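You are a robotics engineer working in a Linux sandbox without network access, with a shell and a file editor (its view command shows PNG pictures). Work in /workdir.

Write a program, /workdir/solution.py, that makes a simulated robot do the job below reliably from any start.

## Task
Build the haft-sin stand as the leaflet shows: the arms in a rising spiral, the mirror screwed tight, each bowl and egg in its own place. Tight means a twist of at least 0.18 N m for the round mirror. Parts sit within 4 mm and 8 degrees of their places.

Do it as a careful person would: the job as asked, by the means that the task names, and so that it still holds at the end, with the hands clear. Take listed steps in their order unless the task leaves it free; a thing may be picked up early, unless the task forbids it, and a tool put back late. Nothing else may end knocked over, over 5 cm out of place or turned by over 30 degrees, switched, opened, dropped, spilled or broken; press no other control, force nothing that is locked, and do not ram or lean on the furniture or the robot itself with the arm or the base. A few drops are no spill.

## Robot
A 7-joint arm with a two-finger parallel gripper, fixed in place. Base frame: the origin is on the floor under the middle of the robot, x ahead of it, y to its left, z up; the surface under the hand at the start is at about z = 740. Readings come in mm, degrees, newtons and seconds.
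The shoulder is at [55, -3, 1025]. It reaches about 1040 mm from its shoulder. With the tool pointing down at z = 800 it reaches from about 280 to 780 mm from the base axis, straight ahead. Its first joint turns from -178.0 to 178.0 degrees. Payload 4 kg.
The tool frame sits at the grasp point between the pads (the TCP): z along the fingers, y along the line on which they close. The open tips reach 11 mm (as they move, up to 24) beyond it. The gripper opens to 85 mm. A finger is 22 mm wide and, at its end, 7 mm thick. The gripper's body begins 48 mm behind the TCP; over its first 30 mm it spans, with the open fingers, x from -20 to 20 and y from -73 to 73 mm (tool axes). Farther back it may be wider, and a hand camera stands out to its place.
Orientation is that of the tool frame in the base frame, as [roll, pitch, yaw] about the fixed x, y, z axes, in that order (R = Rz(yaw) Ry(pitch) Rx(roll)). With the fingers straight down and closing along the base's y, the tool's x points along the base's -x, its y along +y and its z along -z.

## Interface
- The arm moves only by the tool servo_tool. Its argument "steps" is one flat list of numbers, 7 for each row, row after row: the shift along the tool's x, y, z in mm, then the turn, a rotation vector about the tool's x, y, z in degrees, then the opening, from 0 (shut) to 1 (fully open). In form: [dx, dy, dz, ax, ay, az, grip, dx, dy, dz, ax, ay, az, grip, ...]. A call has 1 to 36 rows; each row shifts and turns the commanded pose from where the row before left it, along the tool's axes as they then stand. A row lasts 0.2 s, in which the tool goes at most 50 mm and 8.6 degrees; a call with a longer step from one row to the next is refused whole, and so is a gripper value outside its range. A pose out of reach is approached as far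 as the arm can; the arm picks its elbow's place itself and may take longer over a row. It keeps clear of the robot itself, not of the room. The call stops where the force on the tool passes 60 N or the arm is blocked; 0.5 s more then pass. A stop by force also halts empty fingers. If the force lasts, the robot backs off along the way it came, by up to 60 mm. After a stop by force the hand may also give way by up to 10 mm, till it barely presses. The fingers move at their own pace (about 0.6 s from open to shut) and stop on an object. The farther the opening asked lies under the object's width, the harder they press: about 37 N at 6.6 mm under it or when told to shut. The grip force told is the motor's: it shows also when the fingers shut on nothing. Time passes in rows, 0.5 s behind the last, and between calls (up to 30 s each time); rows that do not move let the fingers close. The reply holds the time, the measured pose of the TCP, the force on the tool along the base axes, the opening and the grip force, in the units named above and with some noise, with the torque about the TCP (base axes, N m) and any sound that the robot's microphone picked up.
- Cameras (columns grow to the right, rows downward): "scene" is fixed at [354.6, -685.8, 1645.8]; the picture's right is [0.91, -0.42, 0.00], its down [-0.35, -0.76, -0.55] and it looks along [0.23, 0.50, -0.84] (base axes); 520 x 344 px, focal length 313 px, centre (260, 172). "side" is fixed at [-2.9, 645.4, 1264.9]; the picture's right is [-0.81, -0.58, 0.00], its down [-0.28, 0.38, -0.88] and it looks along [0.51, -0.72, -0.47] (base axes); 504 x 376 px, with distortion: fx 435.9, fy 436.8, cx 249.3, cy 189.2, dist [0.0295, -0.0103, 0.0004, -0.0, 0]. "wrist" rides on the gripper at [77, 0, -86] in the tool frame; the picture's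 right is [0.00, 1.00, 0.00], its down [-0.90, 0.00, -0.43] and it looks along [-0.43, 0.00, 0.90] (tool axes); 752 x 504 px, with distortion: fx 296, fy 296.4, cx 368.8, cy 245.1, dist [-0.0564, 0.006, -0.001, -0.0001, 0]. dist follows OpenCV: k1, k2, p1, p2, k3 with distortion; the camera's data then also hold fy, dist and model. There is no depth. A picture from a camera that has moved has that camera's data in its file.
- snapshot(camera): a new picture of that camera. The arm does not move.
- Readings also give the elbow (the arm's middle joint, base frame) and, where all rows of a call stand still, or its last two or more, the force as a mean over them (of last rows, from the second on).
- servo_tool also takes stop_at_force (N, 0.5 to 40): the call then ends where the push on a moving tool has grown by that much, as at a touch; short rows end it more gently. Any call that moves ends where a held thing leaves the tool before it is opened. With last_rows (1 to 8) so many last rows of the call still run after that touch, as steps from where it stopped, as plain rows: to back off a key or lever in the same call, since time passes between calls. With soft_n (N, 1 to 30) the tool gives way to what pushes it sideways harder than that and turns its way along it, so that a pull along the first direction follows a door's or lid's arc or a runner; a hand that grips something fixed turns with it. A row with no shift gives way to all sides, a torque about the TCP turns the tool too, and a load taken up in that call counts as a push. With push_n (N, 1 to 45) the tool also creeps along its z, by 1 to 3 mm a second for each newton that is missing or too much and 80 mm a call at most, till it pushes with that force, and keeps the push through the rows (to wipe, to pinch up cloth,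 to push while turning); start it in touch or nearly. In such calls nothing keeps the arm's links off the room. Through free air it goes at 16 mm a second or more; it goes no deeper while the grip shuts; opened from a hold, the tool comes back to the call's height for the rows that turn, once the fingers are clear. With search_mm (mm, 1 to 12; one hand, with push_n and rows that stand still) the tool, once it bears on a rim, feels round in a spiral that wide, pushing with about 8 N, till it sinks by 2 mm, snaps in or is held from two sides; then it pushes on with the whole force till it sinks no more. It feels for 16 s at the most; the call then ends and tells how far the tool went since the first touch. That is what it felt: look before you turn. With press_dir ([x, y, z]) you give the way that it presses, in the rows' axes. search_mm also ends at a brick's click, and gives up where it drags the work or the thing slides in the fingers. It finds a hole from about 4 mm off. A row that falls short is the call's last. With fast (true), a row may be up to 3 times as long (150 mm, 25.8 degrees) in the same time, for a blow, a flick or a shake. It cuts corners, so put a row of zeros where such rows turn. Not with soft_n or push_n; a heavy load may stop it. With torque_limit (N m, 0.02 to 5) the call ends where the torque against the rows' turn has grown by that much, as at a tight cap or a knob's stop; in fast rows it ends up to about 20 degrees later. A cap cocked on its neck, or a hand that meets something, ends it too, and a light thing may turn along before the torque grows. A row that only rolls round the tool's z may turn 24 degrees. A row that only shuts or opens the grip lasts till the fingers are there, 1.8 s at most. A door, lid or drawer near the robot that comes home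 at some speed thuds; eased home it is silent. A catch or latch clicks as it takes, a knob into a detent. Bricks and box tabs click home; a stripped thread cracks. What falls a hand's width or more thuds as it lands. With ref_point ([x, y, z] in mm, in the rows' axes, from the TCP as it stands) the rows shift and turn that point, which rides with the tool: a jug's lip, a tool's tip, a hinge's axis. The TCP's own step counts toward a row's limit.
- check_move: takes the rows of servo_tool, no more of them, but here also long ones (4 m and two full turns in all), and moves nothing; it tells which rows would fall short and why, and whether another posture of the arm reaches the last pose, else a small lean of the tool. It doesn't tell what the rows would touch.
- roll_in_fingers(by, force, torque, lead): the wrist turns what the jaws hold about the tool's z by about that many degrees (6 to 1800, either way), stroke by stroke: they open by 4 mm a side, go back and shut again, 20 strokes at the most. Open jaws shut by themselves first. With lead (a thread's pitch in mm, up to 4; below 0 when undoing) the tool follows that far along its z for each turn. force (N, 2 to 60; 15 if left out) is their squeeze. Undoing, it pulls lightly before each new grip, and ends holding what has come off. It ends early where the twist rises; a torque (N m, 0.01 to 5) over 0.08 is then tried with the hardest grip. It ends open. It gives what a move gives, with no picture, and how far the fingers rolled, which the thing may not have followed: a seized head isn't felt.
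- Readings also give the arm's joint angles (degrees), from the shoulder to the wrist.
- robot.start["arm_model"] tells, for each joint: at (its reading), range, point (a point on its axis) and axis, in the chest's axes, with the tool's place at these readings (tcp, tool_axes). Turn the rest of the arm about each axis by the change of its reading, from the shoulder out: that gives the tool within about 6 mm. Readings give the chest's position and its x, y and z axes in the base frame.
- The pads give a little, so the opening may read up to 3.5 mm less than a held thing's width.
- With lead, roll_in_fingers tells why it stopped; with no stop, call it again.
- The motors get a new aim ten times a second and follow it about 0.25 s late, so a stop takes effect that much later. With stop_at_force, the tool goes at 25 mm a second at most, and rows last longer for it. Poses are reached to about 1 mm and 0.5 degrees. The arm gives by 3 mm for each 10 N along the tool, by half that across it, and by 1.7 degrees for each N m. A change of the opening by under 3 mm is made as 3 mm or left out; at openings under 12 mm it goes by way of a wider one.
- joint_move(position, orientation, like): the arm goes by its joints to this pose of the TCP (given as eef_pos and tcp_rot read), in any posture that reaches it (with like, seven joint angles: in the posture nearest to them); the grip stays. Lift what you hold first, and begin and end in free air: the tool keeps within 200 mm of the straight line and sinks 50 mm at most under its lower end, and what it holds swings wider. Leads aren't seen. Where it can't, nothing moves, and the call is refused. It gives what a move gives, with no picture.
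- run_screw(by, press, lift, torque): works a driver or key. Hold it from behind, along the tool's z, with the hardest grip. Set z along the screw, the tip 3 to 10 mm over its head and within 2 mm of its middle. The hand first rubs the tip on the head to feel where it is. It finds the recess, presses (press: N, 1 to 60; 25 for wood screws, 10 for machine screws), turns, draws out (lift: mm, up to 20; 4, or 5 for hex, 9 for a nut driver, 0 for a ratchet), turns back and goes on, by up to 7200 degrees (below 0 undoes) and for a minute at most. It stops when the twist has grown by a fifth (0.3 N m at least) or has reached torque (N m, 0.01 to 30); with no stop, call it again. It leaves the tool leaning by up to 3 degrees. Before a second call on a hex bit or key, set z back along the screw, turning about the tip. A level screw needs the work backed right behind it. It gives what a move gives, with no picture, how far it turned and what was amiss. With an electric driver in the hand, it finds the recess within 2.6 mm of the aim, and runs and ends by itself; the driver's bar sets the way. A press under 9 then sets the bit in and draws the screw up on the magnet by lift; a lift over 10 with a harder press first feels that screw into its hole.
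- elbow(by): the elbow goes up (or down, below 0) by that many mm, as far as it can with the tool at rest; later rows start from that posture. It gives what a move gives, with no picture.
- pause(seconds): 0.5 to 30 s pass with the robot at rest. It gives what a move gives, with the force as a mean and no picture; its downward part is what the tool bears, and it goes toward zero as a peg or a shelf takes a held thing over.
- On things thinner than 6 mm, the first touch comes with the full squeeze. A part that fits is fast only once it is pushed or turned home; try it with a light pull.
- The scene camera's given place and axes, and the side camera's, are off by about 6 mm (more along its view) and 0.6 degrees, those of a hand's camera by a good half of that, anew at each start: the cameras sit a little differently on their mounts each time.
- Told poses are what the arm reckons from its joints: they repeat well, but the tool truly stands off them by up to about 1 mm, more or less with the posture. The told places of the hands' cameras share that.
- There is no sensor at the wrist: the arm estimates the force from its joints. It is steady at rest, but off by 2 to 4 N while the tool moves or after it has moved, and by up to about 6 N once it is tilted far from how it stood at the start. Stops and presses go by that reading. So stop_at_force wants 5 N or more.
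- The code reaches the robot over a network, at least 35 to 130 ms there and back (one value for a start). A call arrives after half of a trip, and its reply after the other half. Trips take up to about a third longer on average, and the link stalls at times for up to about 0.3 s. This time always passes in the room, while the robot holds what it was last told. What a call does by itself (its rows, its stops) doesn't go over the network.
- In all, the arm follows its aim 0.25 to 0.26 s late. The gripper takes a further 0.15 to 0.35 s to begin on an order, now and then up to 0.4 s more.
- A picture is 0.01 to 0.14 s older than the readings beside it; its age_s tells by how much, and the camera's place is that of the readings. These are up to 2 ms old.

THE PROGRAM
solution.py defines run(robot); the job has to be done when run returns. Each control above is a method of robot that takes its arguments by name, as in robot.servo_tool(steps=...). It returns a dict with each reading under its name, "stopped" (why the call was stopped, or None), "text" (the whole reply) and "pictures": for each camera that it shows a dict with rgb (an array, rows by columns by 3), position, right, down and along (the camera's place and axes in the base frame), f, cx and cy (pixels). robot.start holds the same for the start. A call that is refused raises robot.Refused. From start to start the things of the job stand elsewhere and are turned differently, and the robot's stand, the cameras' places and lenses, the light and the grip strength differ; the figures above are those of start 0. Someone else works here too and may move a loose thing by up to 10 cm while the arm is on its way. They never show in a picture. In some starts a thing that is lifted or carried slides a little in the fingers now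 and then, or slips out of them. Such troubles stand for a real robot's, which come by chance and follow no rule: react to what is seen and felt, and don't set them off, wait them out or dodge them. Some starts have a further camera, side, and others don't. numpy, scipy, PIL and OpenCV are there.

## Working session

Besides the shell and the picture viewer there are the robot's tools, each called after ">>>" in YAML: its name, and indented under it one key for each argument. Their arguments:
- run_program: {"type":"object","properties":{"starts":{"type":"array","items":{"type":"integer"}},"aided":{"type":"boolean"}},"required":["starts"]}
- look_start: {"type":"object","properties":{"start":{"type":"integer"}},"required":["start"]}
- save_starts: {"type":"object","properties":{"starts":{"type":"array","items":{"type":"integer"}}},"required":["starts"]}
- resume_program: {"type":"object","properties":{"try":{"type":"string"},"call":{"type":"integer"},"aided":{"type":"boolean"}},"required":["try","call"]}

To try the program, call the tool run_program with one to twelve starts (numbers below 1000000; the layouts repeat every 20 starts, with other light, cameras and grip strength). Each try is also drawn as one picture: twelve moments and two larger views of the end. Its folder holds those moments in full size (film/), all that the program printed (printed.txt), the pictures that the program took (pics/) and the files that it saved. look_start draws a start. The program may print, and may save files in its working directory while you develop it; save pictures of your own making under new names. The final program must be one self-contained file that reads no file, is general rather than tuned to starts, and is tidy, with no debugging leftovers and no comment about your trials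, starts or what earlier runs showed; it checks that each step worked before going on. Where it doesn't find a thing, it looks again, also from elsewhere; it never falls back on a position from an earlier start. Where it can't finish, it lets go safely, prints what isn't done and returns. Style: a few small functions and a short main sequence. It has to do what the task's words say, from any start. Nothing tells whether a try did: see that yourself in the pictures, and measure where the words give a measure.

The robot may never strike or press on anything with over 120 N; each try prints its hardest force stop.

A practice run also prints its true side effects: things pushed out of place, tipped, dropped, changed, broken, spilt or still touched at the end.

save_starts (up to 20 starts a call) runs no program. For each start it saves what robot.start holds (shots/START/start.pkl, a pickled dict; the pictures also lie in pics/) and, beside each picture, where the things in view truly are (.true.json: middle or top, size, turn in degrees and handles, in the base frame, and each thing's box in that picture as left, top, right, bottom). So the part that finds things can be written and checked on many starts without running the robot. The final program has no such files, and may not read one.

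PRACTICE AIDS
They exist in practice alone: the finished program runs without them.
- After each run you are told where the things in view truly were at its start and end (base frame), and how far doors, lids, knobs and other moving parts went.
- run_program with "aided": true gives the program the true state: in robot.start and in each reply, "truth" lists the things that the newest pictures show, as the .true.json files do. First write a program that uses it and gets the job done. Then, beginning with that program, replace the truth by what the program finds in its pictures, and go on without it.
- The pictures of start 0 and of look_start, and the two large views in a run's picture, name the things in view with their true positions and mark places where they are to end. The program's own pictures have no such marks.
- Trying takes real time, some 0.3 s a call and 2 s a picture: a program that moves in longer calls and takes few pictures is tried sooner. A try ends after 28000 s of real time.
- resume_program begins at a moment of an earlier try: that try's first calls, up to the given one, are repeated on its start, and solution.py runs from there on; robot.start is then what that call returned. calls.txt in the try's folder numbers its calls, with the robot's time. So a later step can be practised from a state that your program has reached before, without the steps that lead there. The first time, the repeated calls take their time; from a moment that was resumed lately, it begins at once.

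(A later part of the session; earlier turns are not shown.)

>>> resume_program:
  try: "018_start0"
  call: 325

```text
start 0: the program ran to its end; ended at 932 s after 322 calls; force stops 0; side effects: none; picture: runs/019_start0/film.png
truly, at the start (base frame, mm): marble base middle [578.0, -100.0, 814.0], turned -88.0 degrees; ring arm middle [412.0, 252.0, 753.0], turned 180.0 degrees; ring arm middle [410.0, 189.0, 753.0], turned 0.0 degrees; ring arm middle [412.0, 126.0, 753.0], turned 180.0 degrees; ring arm middle [410.0, 315.0, 753.0], turned 0.0 degrees; ring arm middle [577.0, 315.0, 753.0], turned 180.0 degrees; ring arm middle [574.0, 252.0, 753.0], turned 0.0 degrees; ring arm middle [576.0, 188.0, 753.0], turned 180.0 degrees; small bowl of garlic middle [582.0, -464.0, 776.0], turned -85.0 degrees; small bowl of wheat sprouts middle [487.0, -386.0, 774.0], turned -85.0 degrees; small bowl of samanu pudding middle [566.0, -292.0, 762.0], turned -85.0 degrees; small bowl of senjed berries middle [391.0, -308.0, 766.0], turned -85.0 degrees; small bowl of apple middle [495.0, -472.0, 776.0], turned -85.0 degrees; small bowl of sumac middle [574.0, -378.0, 766.0], turned -85.0 degrees; small bowl of coins middle [479.0, -300.0, 764.0], turned -85.0 degrees; red painted egg middle [330.0, -432.0, 773.0], turned -85.0 degrees
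truly, at the end (base frame, mm): marble base middle [578.0, -100.0, 814.0], turned -88.0 degrees; ring arm middle [585.0, -101.0, 783.0], turned -177.0 degrees; ring arm middle [603.0, -134.0, 797.0], turned -126.0 degrees; ring arm middle [640.0, -141.0, 811.0], turned -75.0 degrees; ring arm middle [668.0, -117.0, 825.0], turned -24.0 degrees; ring arm middle [667.0, -79.0, 839.0], turned 26.0 degrees; ring arm middle [637.0, -56.0, 853.0], turned 78.0 degrees; ring arm middle [600.0, -65.0, 867.0], turned 130.0 degrees; small bowl of garlic middle [582.0, -464.0, 776.0], turned -85.0 degrees; small bowl of wheat sprouts middle [487.0, -386.0, 774.0], turned -85.0 degrees; small bowl of samanu pudding middle [566.0, -292.0, 762.0], turned -85.0 degrees; small bowl of senjed berries middle [391.0, -308.0, 766.0], turned -85.0 degrees; small bowl of apple middle [495.0, -472.0, 776.0], turned -85.0 degrees; small bowl of sumac middle [574.0, -378.0, 766.0], turned -85.0 degrees; small bowl of coins middle [479.0, -300.0, 764.0], turned -85.0 degrees; red painted egg middle [330.0, -432.0, 773.0], turned -85.0 degrees
grip 584.1 [628.4, -98.1, 938.8] [180.0, -0.1, 137.2] F [2.9, -0.2, -0.8] T [0.16, 0.64, 0.26] w 6.0 []
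t 0.17666666666666667
yaw 132.0 twist 0.24 w 6.0
yaw 126.9 twist 0.03 w 6.0
yaw 122.0 twist 0.01 w 6.0
yaw 117.0 twist 0.16 w 6.0
yaw 112.1 twist 0.20 w 6.0
yaw 106.9 twist 0.25 w 6.0
yaw 101.9 twist 0.10 w 6.0
yaw 97.1 twist 0.32 w 6.0
yaw 92.2 twist 0.26 w 6.0
yaw 87.0 twist 0.42 w 6.0
yaw 82.4 twist 0.37 w 6.0
open yaw 81.9 twist -0.10
o 767.3 [628.2, -98.1, 938.7] [-180.0, -0.2, 81.9] F [1.0, 0.4, -1.2] T [-0.17, 0.18, -0.11] w 30.0 []
shut twist 0.05
yaw 80.3 twist 0.21 w 6.0
yaw 78.2 twist 0.45 w 6.0
yaw 76.2 twist 0.50 w 6.0
yaw 74.2 twist 0.69 w 6.0
yaw 76.0 twist -0.28 w 6.0
yaw 78.6 twist -0.69 w 6.4
yaw 81.5 twist -0.69 w 6.4
yaw 85.1 twist -0.34 w 6.0
yaw 88.0 twist -0.33 w 6.0
yaw 91.4 twist -0.05 w 6.0
yaw 94.4 twist -0.27 w 6.0
yaw 97.5 twist -0.01 w 6.0
open yaw 97.5 twist 0.18
```

```bash
cd /workdir; ls; ls dev dev/src runs; cat dev/src/a_geometry.py; cat dev/src/c_hand.py
```

```text
dev
pics
runs
shots
solution.py
start0
dev:
a.png
b.png
crop.py
fit0.py
geo.py
leaf.py
lf.py
lib0.py
logf.py
m1.py
m2.py
m3.py
m4.py
m_scene.png
m_wrist.png
mont.py
motion.py
pl.py
src
t1.py
t2.py
testhead.py
truth.py

dev/src:
a_geometry.py
c_hand.py

runs:
002_start1
003_start0
004_start0
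005_start0
006_start0
007_start0
008_start0
009_start0
010_start0
011_start0
012_start0
013_start0
014_start0
015_start0
016_start0
017_start0
018_start0
019_start0
"""Builds the haft-sin stand: seven arms in a spiral, the mirror, seven bowls and four eggs.

Everything is found with the wrist camera, by fitting the outlines of the parts to its pictures.
Lengths are in mm and angles in degrees. A pose is a 4 x 4 matrix; a part's origin is at its foot.
"""
from dataclasses import dataclass
from functools import lru_cache

import cv2
import numpy as np
from numpy.linalg import inv, norm
from scipy.optimize import least_squares, linear_sum_assignment
from scipy.spatial.transform import Rotation

TABLE, TRAY, SLAB, COLLAR, STUD_TOP = 740.0, 746.0, 762.0, 776.0, 887.0  # heights
ARM_HEIGHT, ARM_LENGTH = 14.0, 82.0
UP = np.array([0.0, 0.0, 1.0])


class Trouble(Exception):
    """A step did not work."""


# ---------------------------------------------------------------- geometry

def unit(deg):
    a = np.radians(deg)
    return np.stack([np.cos(a), np.sin(a), 0 * a], -1)


def wrap(deg):
    return (deg + 180) % 360 - 180


def heading(v):
    return np.degrees(np.arctan2(v[1], v[0]))


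def turn(axes, deg):
    return Rotation.from_euler(axes, deg, degrees=True).as_matrix()


def frame(position, rotation=np.eye(3)):
    pose = np.eye(4)
    pose[:3, :3], pose[:3, 3] = rotation, position
    return pose


def upright(x, y, z, yaw=0.0):
    return frame([x, y, z], turn("z", yaw))


def lifted(pose, height):
    return frame(pose[:3, 3] + height * UP, pose[:3, :3])


def pointing(yaw, lean=0.0):
    """The tool down, with its camera toward yaw and its fingertips swung that way by lean."""
    return turn("xyz", [180, -lean, yaw])


def apply(pose, points):
    return points @ pose[:3, :3].T + pose[:3, 3]


def clearance(points, solids):
    """Least distance from points to upright cylinders (x, y, radius, top); negative inside."""
    points = points[points[:, 2] < solids[:, 3].max() + 15]
    side = np.hypot(points[:, :1] - solids[:, 0], points[:, 1:2] - solids[:, 1]) - solids[:, 2]
    over = points[:, 2:] - solids[:, 3]
    outside = np.hypot(np.maximum(side, 0), np.maximum(over, 0))
    return (outside + np.minimum(np.maximum(side, over), 0)).min(initial=15)


# ---------------------------------------------------------------- the hand

def tip_reach(width):
    """How far the fingertips stand beyond the TCP at this opening."""
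    return np.sqrt(57 ** 2 - (width / 2 - 5.2) ** 2) - 32.3


def box(low, high, step):
    axes = [np.linspace(a, b, int(np.ceil((b - a) / step)) + 1) for a, b in zip(low, high)]
    points = np.stack(np.meshgrid(*axes), -1).reshape(-1, 3)
    return points[((points == low) | (points == high)).any(1)]


@lru_cache
def finger_boxes(width):
    g, t = width / 2, tip_reach(width)
    boxes = [box([-11, g, t - 38], [11, g + 7, t], 6), box([-11, g + 7, t - 38], [11, g + 14, t - 6], 8),
             box([-19.5, g, t - 56], [19.5, g + 15, t - 38], 10)]
    for y, z in np.linspace([g + 31, t - 41], [71, -92], 7):
        boxes.append(box([-14, y - 16, z], [14, y, z], 8))
    return boxes + [b * [1, -1, 1] for b in boxes]


@lru_cache
def hand_points(width):
    """Points on the fingers, the palm, the camera and the wrist, in the tool frame."""
    body = [box([-20, -40, -95], [20, 40, -48], 12), box([-55, -16, -128], [-32, 16, -82], 12),
            box([64, -15, -122], [100, 15, -82], 12), box([38, 0, -125], [64, 0, -105], 10),
            box([40, -47, -170], [82, 47, -128], 20)]
    wrist = [38 * unit(np.arange(0, 360, 20)) - z * UP for z in (92, 110, 140, 180, 230)]
    return np.vstack(finger_boxes(width) + body + wrist)


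class Hand:
    """Moves the arm and keeps its last readings."""

    def __init__(self, robot):
        self.robot = robot
        self.shoulder = np.array([60, 0, 1024.8])
        self.upper, self.fore, self.wrist = 420.75, 314.44, 309.5
        self.read(robot.start)
        self.aim, self.opening = self.pose, (85.0 if robot.start["grasp_force"] < 5 else 0.0)

    def read(self, reply):
        self.reply, self.width = reply, reply["grip_width"]
        self.pose = frame(reply["eef_pos"], turn("xyz", reply["tcp_rot"]))
        return not reply["stopped"]

    def polar(self, pose):
        """Radius, azimuth and height about the first joint, then roll, pitch and yaw from the azimuth."""
        v = pose[:3, 3] - self.shoulder
        roll, pitch, yaw = Rotation.from_matrix(pose[:3, :3]).as_euler("xyz", degrees=True)
        return np.array([norm(v[:2]), heading(v), pose[2, 3], roll % 360, pitch, wrap(yaw - heading(v))])

    def from_polar(self, radius, azimuth, z, roll=180, pitch=0, yaw=0):
        position = self.shoulder * [1, 1, 0] + radius * unit(azimuth) + z * UP
        return frame(position, turn("xyz", [roll, pitch, yaw + azimuth]))

    def posture(self, pose, spare=5.0):
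        """Joint angles with the elbow straight up, or None where the pose is out of range."""
        v = pose[:3, 3] - self.wrist * pose[:3, 2] - self.shoulder
        far, a, b = norm(v), self.upper, self.fore
        if not 280 < far < a + b - spare:
            return None
        elbow = np.arccos((far ** 2 - a ** 2 - b ** 2) / (2 * a * b))
        lift = np.arctan2(norm(v[:2]), v[2]) - np.arctan2(b * np.sin(elbow), a + b * np.cos(elbow))
        forearm = turn("ZY", [heading(v), np.degrees(lift + elbow)])
        roll, bend, spin = Rotation.from_matrix(forearm.T @ pose[:3, :3]).as_euler("ZYZ", degrees=True)
        angles = [heading(v), np.degrees(lift), 0.0, np.degrees(elbow), -roll, bend, wrap(180 - spin)]
        return angles if bend < 115 - spare and abs(angles[6]) < 173 - spare else None

    def eased(self, pose):
        """The pose itself if it is in range, else the same with the wrist tipped toward the robot."""
        for tip in range(45):
            swing = Rotation.from_rotvec(tip * unit(self.polar(pose)[1] - 90), degrees=True).as_matrix()
            tipped = frame(pose[:3, 3], swing @ pose[:3, :3])
            if self.posture(tipped, 1.5):
                return tipped
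        raise Trouble("a pose is out of reach")

    def fly(self, pose):
        """One move by the joints."""
        pose = self.eased(pose)
        angles = Rotation.from_matrix(pose[:3, :3]).as_euler("xyz", degrees=True)
        done = self.read(self.robot.joint_move(position=pose[:3, 3].tolist(), orientation=angles.tolist(),
                                               like=[float(a) for a in self.posture(pose, 1.5)]))
        self.aim = pose if done else self.pose
        if not done:
            raise Trouble("a move was stopped: " + self.reply["stopped"])

    def travel(self, goal, height):
        """Up to this height of the TCP, across, and down to the goal, turning the hand near the robot."""
        start, end = self.polar(self.aim), self.polar(goal)
        route = [start, start.copy(), end.copy(), end]
        route[1][2], route[2][2] = max(height, start[2]), max(height, end[2])
        if abs(end[5] - start[5]) > 30 and max(abs(start[4]), abs(end[4])) > 4:
            route[2:2] = [np.r_[min(p[0], 480), p[1:]] for p in route[1:3]]
        for a, b in zip(route, route[1:]):
            count = int(np.ceil(np.max(abs(b - a) / [150, 25, 120, 20, 20, 70]) - 0.01))
            for point in np.linspace(a, b, count + 1)[1:]:
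                self.fly(self.from_polar(*point))

    def servo(self, rows, **options):
        steps = [float(v) for row in rows for v in (*row, self.opening / 85)]
        return self.read(self.robot.servo_tool(steps=steps, **options))

    def slide(self, goal, step=25.0, **options):
        """A straight move to a pose; False if it was stopped on the way."""
        way = inv(self.aim) @ goal
        swing = Rotation.from_matrix(way[:3, :3]).as_rotvec(degrees=True)
        count = int(np.clip(np.ceil(max(norm(way[:3, 3]) / step, norm(swing) / 4)), 1, 36))
        one = Rotation.from_rotvec(swing / count, degrees=True)
        rows = [[*(one ** -k).apply(way[:3, 3] / count), *swing / count] for k in range(count)]
        done = self.servo(rows, **options)
        self.aim = goal if done else self.pose
        return done

    def jaws(self, width):
        self.opening = width
        self.servo([[0] * 6])
        return self.width
```

```bash
cd /workdir/dev; cat geo.py crop.py truth.py fit0.py logf.py testhead.py
```

```text
import pickle, numpy as np, cv2, json
from PIL import Image
def load(i): return pickle.load(open(f'/workdir/shots/{i}/start.pkl','rb'))
def K(c): return np.array([[c['f'],0,c['cx']],[0,c.get('fy',c['f']),c['cy']],[0,0,1.]])
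def D(c): return np.array(c.get('dist',[0,0,0,0,0]),float)
def Rc(c): return np.array([c['right'],c['down'],c['along']],float)
def ray(c,uv):
    uv=np.array(uv,float).reshape(-1,1,2)
    n=cv2.undistortPointsIter(uv,K(c),D(c),None,None,(3,50,1e-9)).reshape(-1,2) if hasattr(cv2,'undistortPointsIter') else cv2.undistortPoints(uv,K(c),D(c)).reshape(-1,2)
    return np.c_[n,np.ones(len(n))]@Rc(c)
def onz(c,uv,z):
    d=ray(c,uv);p=np.array(c['position'],float)
    return p+d*((z-p[2])/d[:,2:3])
def proj(c,P):
    P=np.array(P,float).reshape(-1,3)
    q=(P-np.array(c['position']))@Rc(c).T
    return cv2.projectPoints(q,np.zeros(3),np.zeros(3),K(c),D(c))[0].reshape(-1,2)
def tri(cs,uvs):
    A=np.zeros((3,3));b=np.zeros(3)
    for c,uv in zip(cs,uvs):
        d=ray(c,uv)[0];d/=np.linalg.norm(d);M=np.eye(3)-np.outer(d,d);A+=M;b+=M@np.array(c['position'])
    return np.linalg.solve(A,b)
def pic(path):
    c=json.load(open(path.replace('.png','.json')));c['rgb']=np.array(Image.open(path).convert('RGB'));return c
import sys;sys.path.insert(0,'/workdir/dev')
from geo import *
def crop(f,P,half,out=480,gain=1.0):
    c=pic(f) if isinstance(f,str) else f
    uv=proj(c,P)[0]; s=out/(2*half)
    M=np.array([[s,0,out/2-s*uv[0]],[0,s,out/2-s*uv[1]]])
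    im=cv2.warpAffine(c['rgb'],M,(out,out),flags=cv2.INTER_CUBIC)
    return np.clip(im*gain,0,255).astype(np.uint8)
def grid(ims,cols,name='/workdir/dev/a.png'):
    ims=list(ims)
    while len(ims)%cols: ims.append(ims[0]*0)
    Image.fromarray(np.vstack([np.hstack(ims[k:k+cols]) for k in range(0,len(ims),cols)])).save(name)
import json,numpy as np
def truth(i):
    T={}
    for c in ('scene','wrist','side'):
        for t in json.load(open(f'/workdir/shots/{i%20}/pics/000_{c}.true.json'))['things']:
            T[(t['name'],tuple(t['centre']))]=t
    return list(T.values())
if __name__=='__main__':
  for i in range(20):
    T=truth(i); b=[t for t in T if 'base' in t['name']][0]
    a=np.radians(b['yaw']+90); post=np.array(b['centre'][:2])+47*np.array([np.cos(a),np.sin(a)])
    r=lambda p: np.hypot(p[0]-60,p[1]); az=lambda p: np.degrees(np.arctan2(p[1],p[0]-60))
    arms=[t for t in T if 'arm' in t['name']]; bo=[t for t in T if 'bowl' in t['name']]; eg=[t for t in T if 'egg' in t['name']]
    print(i,'post r %.0f az %.0f rel %.0f'%(r(post),az(post),b['yaw']+90-az(post)),'arms r',sorted(int(r(t['centre'])) for t in arms),'az %.0f..%.0f'%(min(az(t['centre']) for t in arms),max(az(t['centre']) for t in arms)),'rel',sorted(int((t['yaw']-az(t['centre'])+180)%360-180) for t in arms),'bowls r %.0f..%.0f az %.0f'%(min(r(t['centre']) for t in bo),max(r(t['centre']) for t in bo),min(az(t['centre']) for t in bo)),'egg %.0f %.0f'%(r(eg[0]['centre']),az(eg[0]['centre'])))
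import sys;sys.path.insert(0,'/workdir/dev')
from geo import *
from crop import grid
from scipy.spatial.transform import Rotation as Rot
from scipy.optimize import least_squares
from scipy.ndimage import map_coordinates
class V:
    def __init__(s,c):
        s.c=c; s.rgb=c['rgb']; s.im=cv2.GaussianBlur(c['rgb'].astype(np.float32),(0,0),.6)
        s.R0=Rot.from_matrix(Rc(c)).as_matrix(); s.p0=np.array(c['position'],float); s.set(np.zeros(6))
    def set(s,e):
        s.p=s.p0+s.R0.T@e[:3]; s.R=Rot.from_rotvec(e[3:]/100).as_matrix()@s.R0
    def proj(s,P):
        q=(P-s.p)@s.R.T; x=q[...,0]/q[...,2]; y=q[...,1]/q[...,2]; r2=x*x+y*y; k1,k2,p1,p2,k3=s.c['dist']
        f=1+k1*r2+k2*r2*r2
        return np.stack([s.c['f']*(x*f+2*p1*x*y+p2*(r2+2*x*x))+s.c['cx'],s.c['fy']*(y*f+p1*(r2+2*y*y)+2*p2*x*y)+s.c['cy']],-1)-.5
    def sample(s,uv):
        return np.stack([map_coordinates(s.im[...,k],[uv[...,1],uv[...,0]],order=1,mode='nearest') for k in range(3)],-1)
    def edges(s,P,N,reach):
        uv=s.proj(P); T=np.cross(N,[0,0,1.]); t=s.proj(P+.1*T)-uv; n=np.c_[t[:,1],-t[:,0]]; n/=np.linalg.norm(n,axis=1)[:,None]
        o=np.arange(-reach-1,reach+1.01,.25); pr=s.sample(uv[:,None]+o[None,:,None]*n[:,None])
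        g=np.linalg.norm(pr[:,4:]-pr[:,:-4],axis=2); o=o[2:-2]; k=g.argmax(1); 
        w=np.clip(g-.7*g.max(1)[:,None],0,None)*(np.abs(o-o[k][:,None])<1.1); d=(w*o).sum(1)/(w.sum(1)+1e-9)
        ok=(g.max(1)>10)&(uv[:,0]>5)&(uv[:,0]<746)&(uv[:,1]>5)&((uv[:,1]<290)|((np.abs(uv[:,0]-369)<95)&(uv[:,1]<445)))&(np.abs(d)<reach)
        return uv+d[:,None]*n,n,ok
def circle(c,r,n=36,sg=1):
    a=np.arange(n)*2*np.pi/n; N=np.c_[np.cos(a),np.sin(a),0*a]; return np.array(c)+r*N,sg*N
def poly(V_,n,sg=1,m=.15):
    P=[];N=[]
    for a,b in zip(V_,np.roll(V_,-1,0)):
        t=np.linspace(m,1-m,n)[:,None]; P.append(a+(b-a)*t); d=(b-a)/np.linalg.norm(b-a); N.append(np.tile([sg*d[1],-sg*d[0],0],(n,1)))
    return np.vstack(P),np.vstack(N)
def hept(r,z,a0=0):
    a=a0+(np.arange(7)+.5)*2*np.pi/7; return np.c_[r/np.cos(np.pi/7)*np.cos(a),r/np.cos(np.pi/7)*np.sin(a),np.full(7,z)]
def place(parts,x,y,yaw):
    R=Rot.from_euler('z',yaw,degrees=True).as_matrix()
    return np.vstack([p[0] for p in parts])@R.T+[x,y,0],np.vstack([p[1] for p in parts])@R.T
def fit(views,model,x0,reaches,cam=None,far=False):
    x=np.array(x0,float); n=len(x)
    if cam is None: x=np.r_[x,np.zeros(6)]
    for reach in reaches:
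        obs=[]
        for v in views:
            v.set(x[n:] if cam is None else cam); P,N=model(x[:n]); t,nn,ok=v.edges(P,N,reach)
            if far: ok&=((P-v.p)*N).sum(1)>-3
            obs.append((t,nn,ok))
        def f(x):
            P,N=model(x[:n]); r=[]
            for v,(t,nn,ok) in zip(views,obs):
                if cam is None: v.set(x[n:])
                r.append(((v.proj(P[ok])-t[ok])*nn[ok]).sum(1))
            return np.concatenate(r+[(x[:n]-x0)*1e-3])
        r=least_squares(f,x,loss='cauchy',f_scale=max(.3,reach/6)); x=r.x
    print('n',len(r.fun),'med',np.median(np.abs(r.fun)).round(3))
    return x
def draw(v,P,half=None,out=480,ctr=None):
    uv=v.proj(P); c=(uv.min(0)+uv.max(0))/2 if ctr is None else v.proj(np.array(ctr,float)); half=half or (uv.max(0)-uv.min(0)).max()*.6; s=out/(2*half)
    im=cv2.warpAffine(v.rgb,np.array([[s,0,out/2-s*c[0]],[0,s,out/2-s*c[1]]]),(out,out),flags=cv2.INTER_CUBIC)
    for q in (uv-c)*s+out/2: cv2.circle(im,(int(q[0]*16),int(q[1]*16)),20,(255,0,255),-1,cv2.LINE_AA,4)
    return im
def views(run,ks): return [V(pic('/workdir/runs/%s/pics/%03d_wrist.png'%(run,k))) for k in ks]
def log(h,tag):
    r=h.reply; known=('time_s','eef_pos','tcp_rot','ft_force','ft_torque','grip_width','grasp_force','joint angles','elbow','chest position','chest axes','mean force')
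    print(tag,r['time_s'],r['eef_pos'],r['tcp_rot'],'F',r['ft_force'],'T',r['ft_torque'],'w',r['grip_width'],[l[:150] for l in r['text'].split('\n') if l.split(':')[0] not in known and 'joints allow' not in l])
def grasp(x,low,yaw,lean,width):
    R=pointing(yaw,lean); tip=np.array([x,0,low+11*abs(np.sin(np.radians(lean)))])
    return frame(tip-tip_reach(width)*R[:,2],R)
def twist(h,n):
    t=[]
    for k in range(n): h.read(h.robot.pause(seconds=.5)); t.append(h.reply['ft_torque'][2])
    return np.mean(t)
```

View /workdir/start0/pics/000_scene.png

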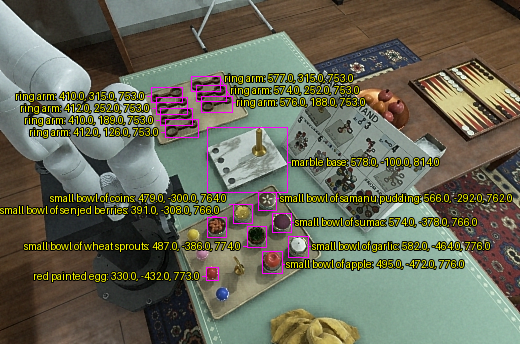

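View /workdir/start0/pics/000_wrist.png

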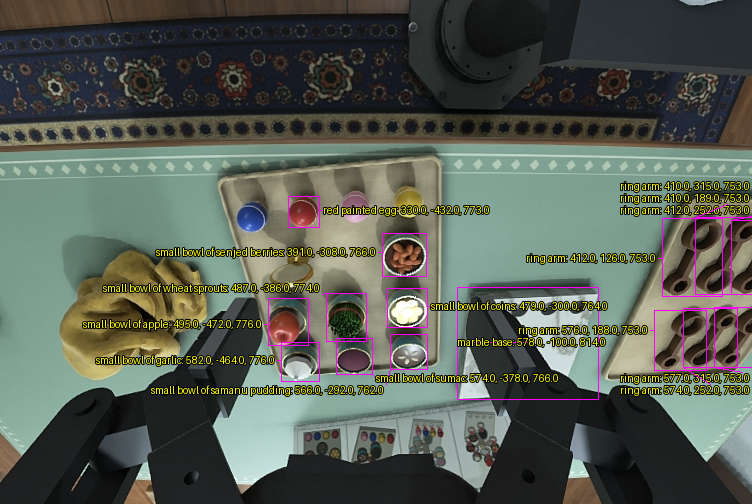

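```bash
cd /workdir; tail -60 solution.py; ls runs/003_start0/pics runs/004_start0/pics runs/007_start0/pics runs/018_start0/pics | head -150; cat dev/lf.py dev/leaf.py; python dev/truth.py
```

```text
        if not done:
            raise Trouble("a move was stopped: " + self.reply["stopped"])

    def travel(self, goal, height):
        """Up to this height of the TCP, across, and down to the goal, turning the hand near the robot."""
        start, end = self.polar(self.aim), self.polar(goal)
        route = [start, start.copy(), end.copy(), end]
        route[1][2], route[2][2] = max(height, start[2]), max(height, end[2])
        if abs(end[5] - start[5]) > 30 and max(abs(start[4]), abs(end[4])) > 4:
            route[2:2] = [np.r_[min(p[0], 480), p[1:]] for p in route[1:3]]
        for a, b in zip(route, route[1:]):
            count = int(np.ceil(np.max(abs(b - a) / [150, 25, 120, 20, 20, 70]) - 0.01))
            for point in np.linspace(a, b, count + 1)[1:]:
                self.fly(self.from_polar(*point))

    def servo(self, rows, **options):
        steps = [float(v) for row in rows for v in (*row, self.opening / 85)]
        return self.read(self.robot.servo_tool(steps=steps, **options))

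    def slide(self, goal, step=25.0, **options):
        """A straight move to a pose; False if it was stopped on the way."""
        way = inv(self.aim) @ goal
        swing = Rotation.from_matrix(way[:3, :3]).as_rotvec(degrees=True)
        count = int(np.clip(np.ceil(max(norm(way[:3, 3]) / step, norm(swing) / 4)), 1, 36))
        one = Rotation.from_rotvec(swing / count, degrees=True)
        rows = [[*(one ** -k).apply(way[:3, 3] / count), *swing / count] for k in range(count)]
        done = self.servo(rows, **options)
        self.aim = goal if done else self.pose
        return done

    def jaws(self, width):
        self.opening = width
        self.servo([[0] * 6])
        return self.width

def log(h,tag):
    r=h.reply; known=('time_s','eef_pos','tcp_rot','ft_force','ft_torque','grip_width','grasp_force','joint angles','elbow','chest position','chest axes','mean force')
    print(tag,r['time_s'],r['eef_pos'],r['tcp_rot'],'F',r['ft_force'],'T',r['ft_torque'],'w',r['grip_width'],[l[:150] for l in r['text'].split('\n') if l.split(':')[0] not in known and 'joints allow' not in l])
def grasp(x,low,yaw,lean,width):
    R=pointing(yaw,lean); tip=np.array([x,0,low+11*abs(np.sin(np.radians(lean)))])
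    return frame(tip-tip_reach(width)*R[:,2],R)
def twist(h,n):
    t=[]
    for k in range(n): h.read(h.robot.pause(seconds=.5)); t.append(h.reply['ft_torque'][2])
    return np.mean(t)
def run(robot):
    h=Hand(robot); snap=lambda: robot.snapshot(camera='wrist'); h.opening=40
    post=np.array([628.1,-98.3,0]); g=grasp(0,40,0,0,6)
    at=lambda z,yaw: upright(*post[:2],z,yaw)@g
    h.fly(at(874+60,137)); h.slide(at(874,137)); h.jaws(0); log(h,'grip'); print('t',twist(h,12))
    for j in range(11):
        h.servo([[0,0,0,0,0,5/3]]*3); t=twist(h,12); print('yaw %.1f twist %.2f w %.1f'%(h.reply['tcp_rot'][2],t,h.width))
    h.jaws(30); print('open yaw %.1f twist %.2f'%(h.reply['tcp_rot'][2],twist(h,12))); log(h,'o')
    h.jaws(0); print('shut twist %.2f'%twist(h,12))
    for j in range(4):
        h.servo([[0,0,0,0,0,.7]]*3); t=twist(h,12); print('yaw %.1f twist %.2f w %.1f'%(h.reply['tcp_rot'][2],t,h.width))
    for j in range(8):
        h.servo([[0,0,0,0,0,-1]]*3); t=twist(h,8); print('yaw %.1f twist %.2f w %.1f'%(h.reply['tcp_rot'][2],t,h.width))
    h.jaws(30); print('open yaw %.1f twist %.2f'%(h.reply['tcp_rot'][2],twist(h,12)))
    h.aim=h.pose; h.slide(lifted(h.aim,60))
runs/003_start0/pics:
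000_scene.json
000_scene.png
000_side.json
000_side.png
000_wrist.json
000_wrist.png
004_wrist.json
004_wrist.png
006_wrist.json
006_wrist.png
008_wrist.json
008_wrist.png
011_wrist.json
011_wrist.png
013_wrist.json
013_wrist.png
015_wrist.json
015_wrist.png
017_wrist.json
017_wrist.png
020_wrist.json
020_wrist.png
022_wrist.json
022_wrist.png
024_wrist.json
024_wrist.png
027_wrist.json
027_wrist.png

runs/004_start0/pics:
000_scene.json
000_scene.png
000_side.json
000_side.png
000_wrist.json
000_wrist.png
003_wrist.json
003_wrist.png
006_wrist.json
006_wrist.png
008_wrist.json
008_wrist.png
010_wrist.json
010_wrist.png
013_wrist.json
013_wrist.png
015_wrist.json
015_wrist.png
017_wrist.json
017_wrist.png
021_wrist.json
021_wrist.png
023_wrist.json
023_wrist.png
028_wrist.json
028_wrist.png
030_wrist.json
030_wrist.png
033_wrist.json
033_wrist.png
035_wrist.json
035_wrist.png
037_wrist.json
037_wrist.png
039_wrist.json
039_wrist.png
041_wrist.json
041_wrist.png
046_wrist.json
046_wrist.png
048_wrist.json
048_wrist.png
050_wrist.json
050_wrist.png
052_wrist.json
052_wrist.png
055_wrist.json
055_wrist.png
057_wrist.json
057_wrist.png
059_wrist.json
059_wrist.png
061_wrist.json
061_wrist.png
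063_wrist.json
063_wrist.png
065_wrist.json
065_wrist.png
068_wrist.json
068_wrist.png

runs/007_start0/pics:
000_scene.json
000_scene.png
000_side.json
000_side.png
000_wrist.json
000_wrist.png
012_wrist.json
012_wrist.png
061_wrist.json
061_wrist.png
114_wrist.json
114_wrist.png
117_wrist.json
117_wrist.png
119_wrist.json
119_wrist.png

runs/018_start0/pics:
1002_wrist.json
1002_wrist.png
1006_wrist.json
1006_wrist.png
1009_wrist.json
1009_wrist.png
1014_wrist.json
1014_wrist.png
134_wrist.json
134_wrist.png
169_wrist.json
169_wrist.png
210_wrist.json
210_wrist.png
226_wrist.json
226_wrist.png
242_wrist.json
242_wrist.png
295_wrist.json
295_wrist.png
311_wrist.json
311_wrist.png
345_wrist.json
345_wrist.png
369_wrist.json
369_wrist.png
727_wrist.json
727_wrist.png
734_wrist.json
734_wrist.png
738_wrist.json
738_wrist.png
747_wrist.json
747_wrist.png
751_wrist.json
751_wrist.png
754_wrist.json
754_wrist.png
763_wrist.json
from geo import *
from truth import truth
from motion import *
from crop import grid
ims=[]
for i in range(20):
    T=truth(i); b=[t for t in T if 'base' in t['name']][0]
    post=np.array([*b['centre'][:2],0])+50*unit(b['yaw']+90); S=upright(*post[:2],740,b['yaw']-90)
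    c=load(i)['pictures']['scene']; s=0.45
    # orthophoto of the table in the base's frame: front is down
    X,Y=np.meshgrid(np.arange(-520,330,1/s),np.arange(-520,520,1/s),indexing='ij')
    P=apply(S,np.stack([X,Y,0*X],-1).reshape(-1,3)); uv=proj(c,P).reshape(*X.shape,2).astype(np.float32)
    im=cv2.remap(c['rgb'],uv[...,0],uv[...,1],cv2.INTER_CUBIC)
    for x in (0,-100,-200): cv2.line(im,(0,int((x+520)*s)),(999,int((x+520)*s)),(255,0,255),1)
    cv2.circle(im,(int(520*s),int(520*s)),int(110*s),(255,255,0),1)
    r=np.linalg.inv(S)@[60,0,740,1]; cv2.line(im,(int(520*s),int(520*s)),(int((r[1]+520)*s),int((r[0]+520)*s)),(0,0,255),1)
    cv2.putText(im,str(i),(5,25),0,.8,(255,255,255),2)
    ims.append(im)
grid(ims,4)
import sys;sys.path.insert(0,'dev')
from geo import *
bl=np.array([748,-62,740.]);br=np.array([805,-477,740.]);tl=np.array([859,-50,1027.])
u=(br-bl)/np.linalg.norm(br-bl); v=tl-bl; v-=u*(u@v); H=np.linalg.norm(v); v/=H; n=np.cross(u,v)
def rect(f,x0,x1,y0,y1,s=6):
    c=pic(f)
    X,Y=np.meshgrid(np.arange(x0,x1,1/s),np.arange(y1,y0,-1/s))
    P=bl+X[...,None]*u+Y[...,None]*v
    uv=proj(c,P).reshape(*X.shape,2).astype(np.float32)
    return cv2.remap(c['rgb'],uv[...,0],uv[...,1],cv2.INTER_CUBIC)
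d='runs/003_start0/pics/%03d_wrist.png'
Image.fromarray(np.hstack([rect(d%k,x,x+120,135,300,4) for k,x in ((8,-5),(11,100),(13,205),(15,310))])).save('dev/a.png')
Image.fromarray(np.hstack([rect(d%k,x,x+120,-5,160,4) for k,x in ((24,-5),(22,100),(20,205),(17,310))])).save('dev/b.png')
0 post r 573 az -10 rel 12 arms r [373, 397, 432, 470, 549, 572, 605] az 20..42 rel [-41, -28, -26, 144, 148, 159, 160] bowls r 452..698 az -47 egg 509 -58
1 post r 651 az 48 rel -7 arms r [533, 566, 608, 651, 707, 738, 775] az 72..89 rel [-45, -37, -33, 138, 142, 148, 151] bowls r 504..738 az 12 egg 500 7
2 post r 616 az 54 rel -33 arms r [524, 565, 612, 661, 692, 729, 772] az 79..97 rel [-52, -44, -39, 131, 137, 140, 144] bowls r 414..640 az 16 egg 398 11
3 post r 564 az 10 rel -8 arms r [462, 498, 543, 588, 633, 666, 707] az 39..58 rel [-50, -40, -35, 134, 140, 145, 149] bowls r 355..589 az -35 egg 355 -43
4 post r 553 az -10 rel 0 arms r [367, 395, 435, 476, 543, 568, 603] az 24..47 rel [-45, -32, -29, 140, 145, 155, 156] bowls r 480..726 az -50 egg 521 -58
5 post r 697 az 54 rel -15 arms r [554, 596, 645, 693, 721, 759, 803] az 77..94 rel [-53, -45, -40, 130, 136, 138, 143] bowls r 482..697 az 18 egg 446 16
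6 post r 618 az 51 rel -2 arms r [495, 538, 589, 639, 661, 699, 745] az 73..92 rel [-55, -48, -41, 128, 135, 137, 142] bowls r 447..688 az 10 egg 462 3
7 post r 639 az 52 rel 4 arms r [532, 562, 601, 641, 707, 734, 771] az 73..90 rel [-43, -33, -30, 141, 145, 152, 153] bowls r 478..714 az 14 egg 480 9
8 post r 675 az 54 rel -11 arms r [580, 627, 679, 730, 741, 783, 831] az 76..93 rel [-57, -51, -44, 125, 132, 132, 138] bowls r 465..697 az 17 egg 457 12
9 post r 526 az 1 rel -12 arms r [395, 430, 473, 519, 569, 599, 638] az 28..50 rel [-49, -38, -33, 135, 141, 148, 151] bowls r 414..657 az -42 egg 439 -51
10 post r 514 az -2 rel -9 arms r [388, 420, 462, 507, 563, 592, 629] az 29..50 rel [-48, -36, -32, 137, 142, 150, 153] bowls r 445..691 az -46 egg 484 -55
11 post r 625 az 11 rel 8 arms r [553, 585, 626, 666, 728, 756, 794] az 36..52 rel [-44, -35, -32, 139, 143, 149, 151] bowls r 463..691 az -28 egg 448 -32
12 post r 560 az -7 rel 2 arms r [382, 415, 457, 501, 556, 585, 624] az 28..50 rel [-48, -37, -32, 136, 142, 150, 153] bowls r 430..675 az -44 egg 464 -54
13 post r 544 az 10 rel 5 arms r [447, 491, 542, 593, 612, 650, 696] az 35..55 rel [-57, -49, -42, 126, 133, 135, 142] bowls r 373..616 az -36 egg 397 -46
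14 post r 637 az 47 rel -14 arms r [494, 532, 577, 623, 665, 699, 741] az 71..90 rel [-50, -41, -36, 133, 139, 143, 147] bowls r 507..749 az 8 egg 526 1
15 post r 606 az 49 rel -8 arms r [488, 514, 552, 589, 663, 688, 722] az 75..93 rel [-40, -30, -27, 144, 147, 156, 157] bowls r 447..677 az 9 egg 438 4
16 post r 673 az 53 rel 2 arms r [544, 565, 596, 628, 721, 741, 770] az 75..92 rel [-35, -24, -23, 150, 151, 160, 161] bowls r 479..714 az 12 egg 476 7
17 post r 622 az 43 rel 9 arms r [461, 506, 558, 609, 626, 665, 711] az 74..93 rel [-58, -50, -43, 125, 132, 134, 141] bowls r 460..703 az 6 egg 484 -2
18 post r 537 az 7 rel -14 arms r [443, 493, 547, 601, 603, 645, 694] az 34..54 rel [-62, -56, -47, 120, 128, 129, 137] bowls r 378..609 az -38 egg 373 -44
19 post r 529 az 2 rel 5 arms r [384, 425, 474, 523, 554, 589, 632] az 28..51 rel [-55, -45, -38, 129, 137, 141, 146] bowls r 405..648 az -44 egg 431 -53
```

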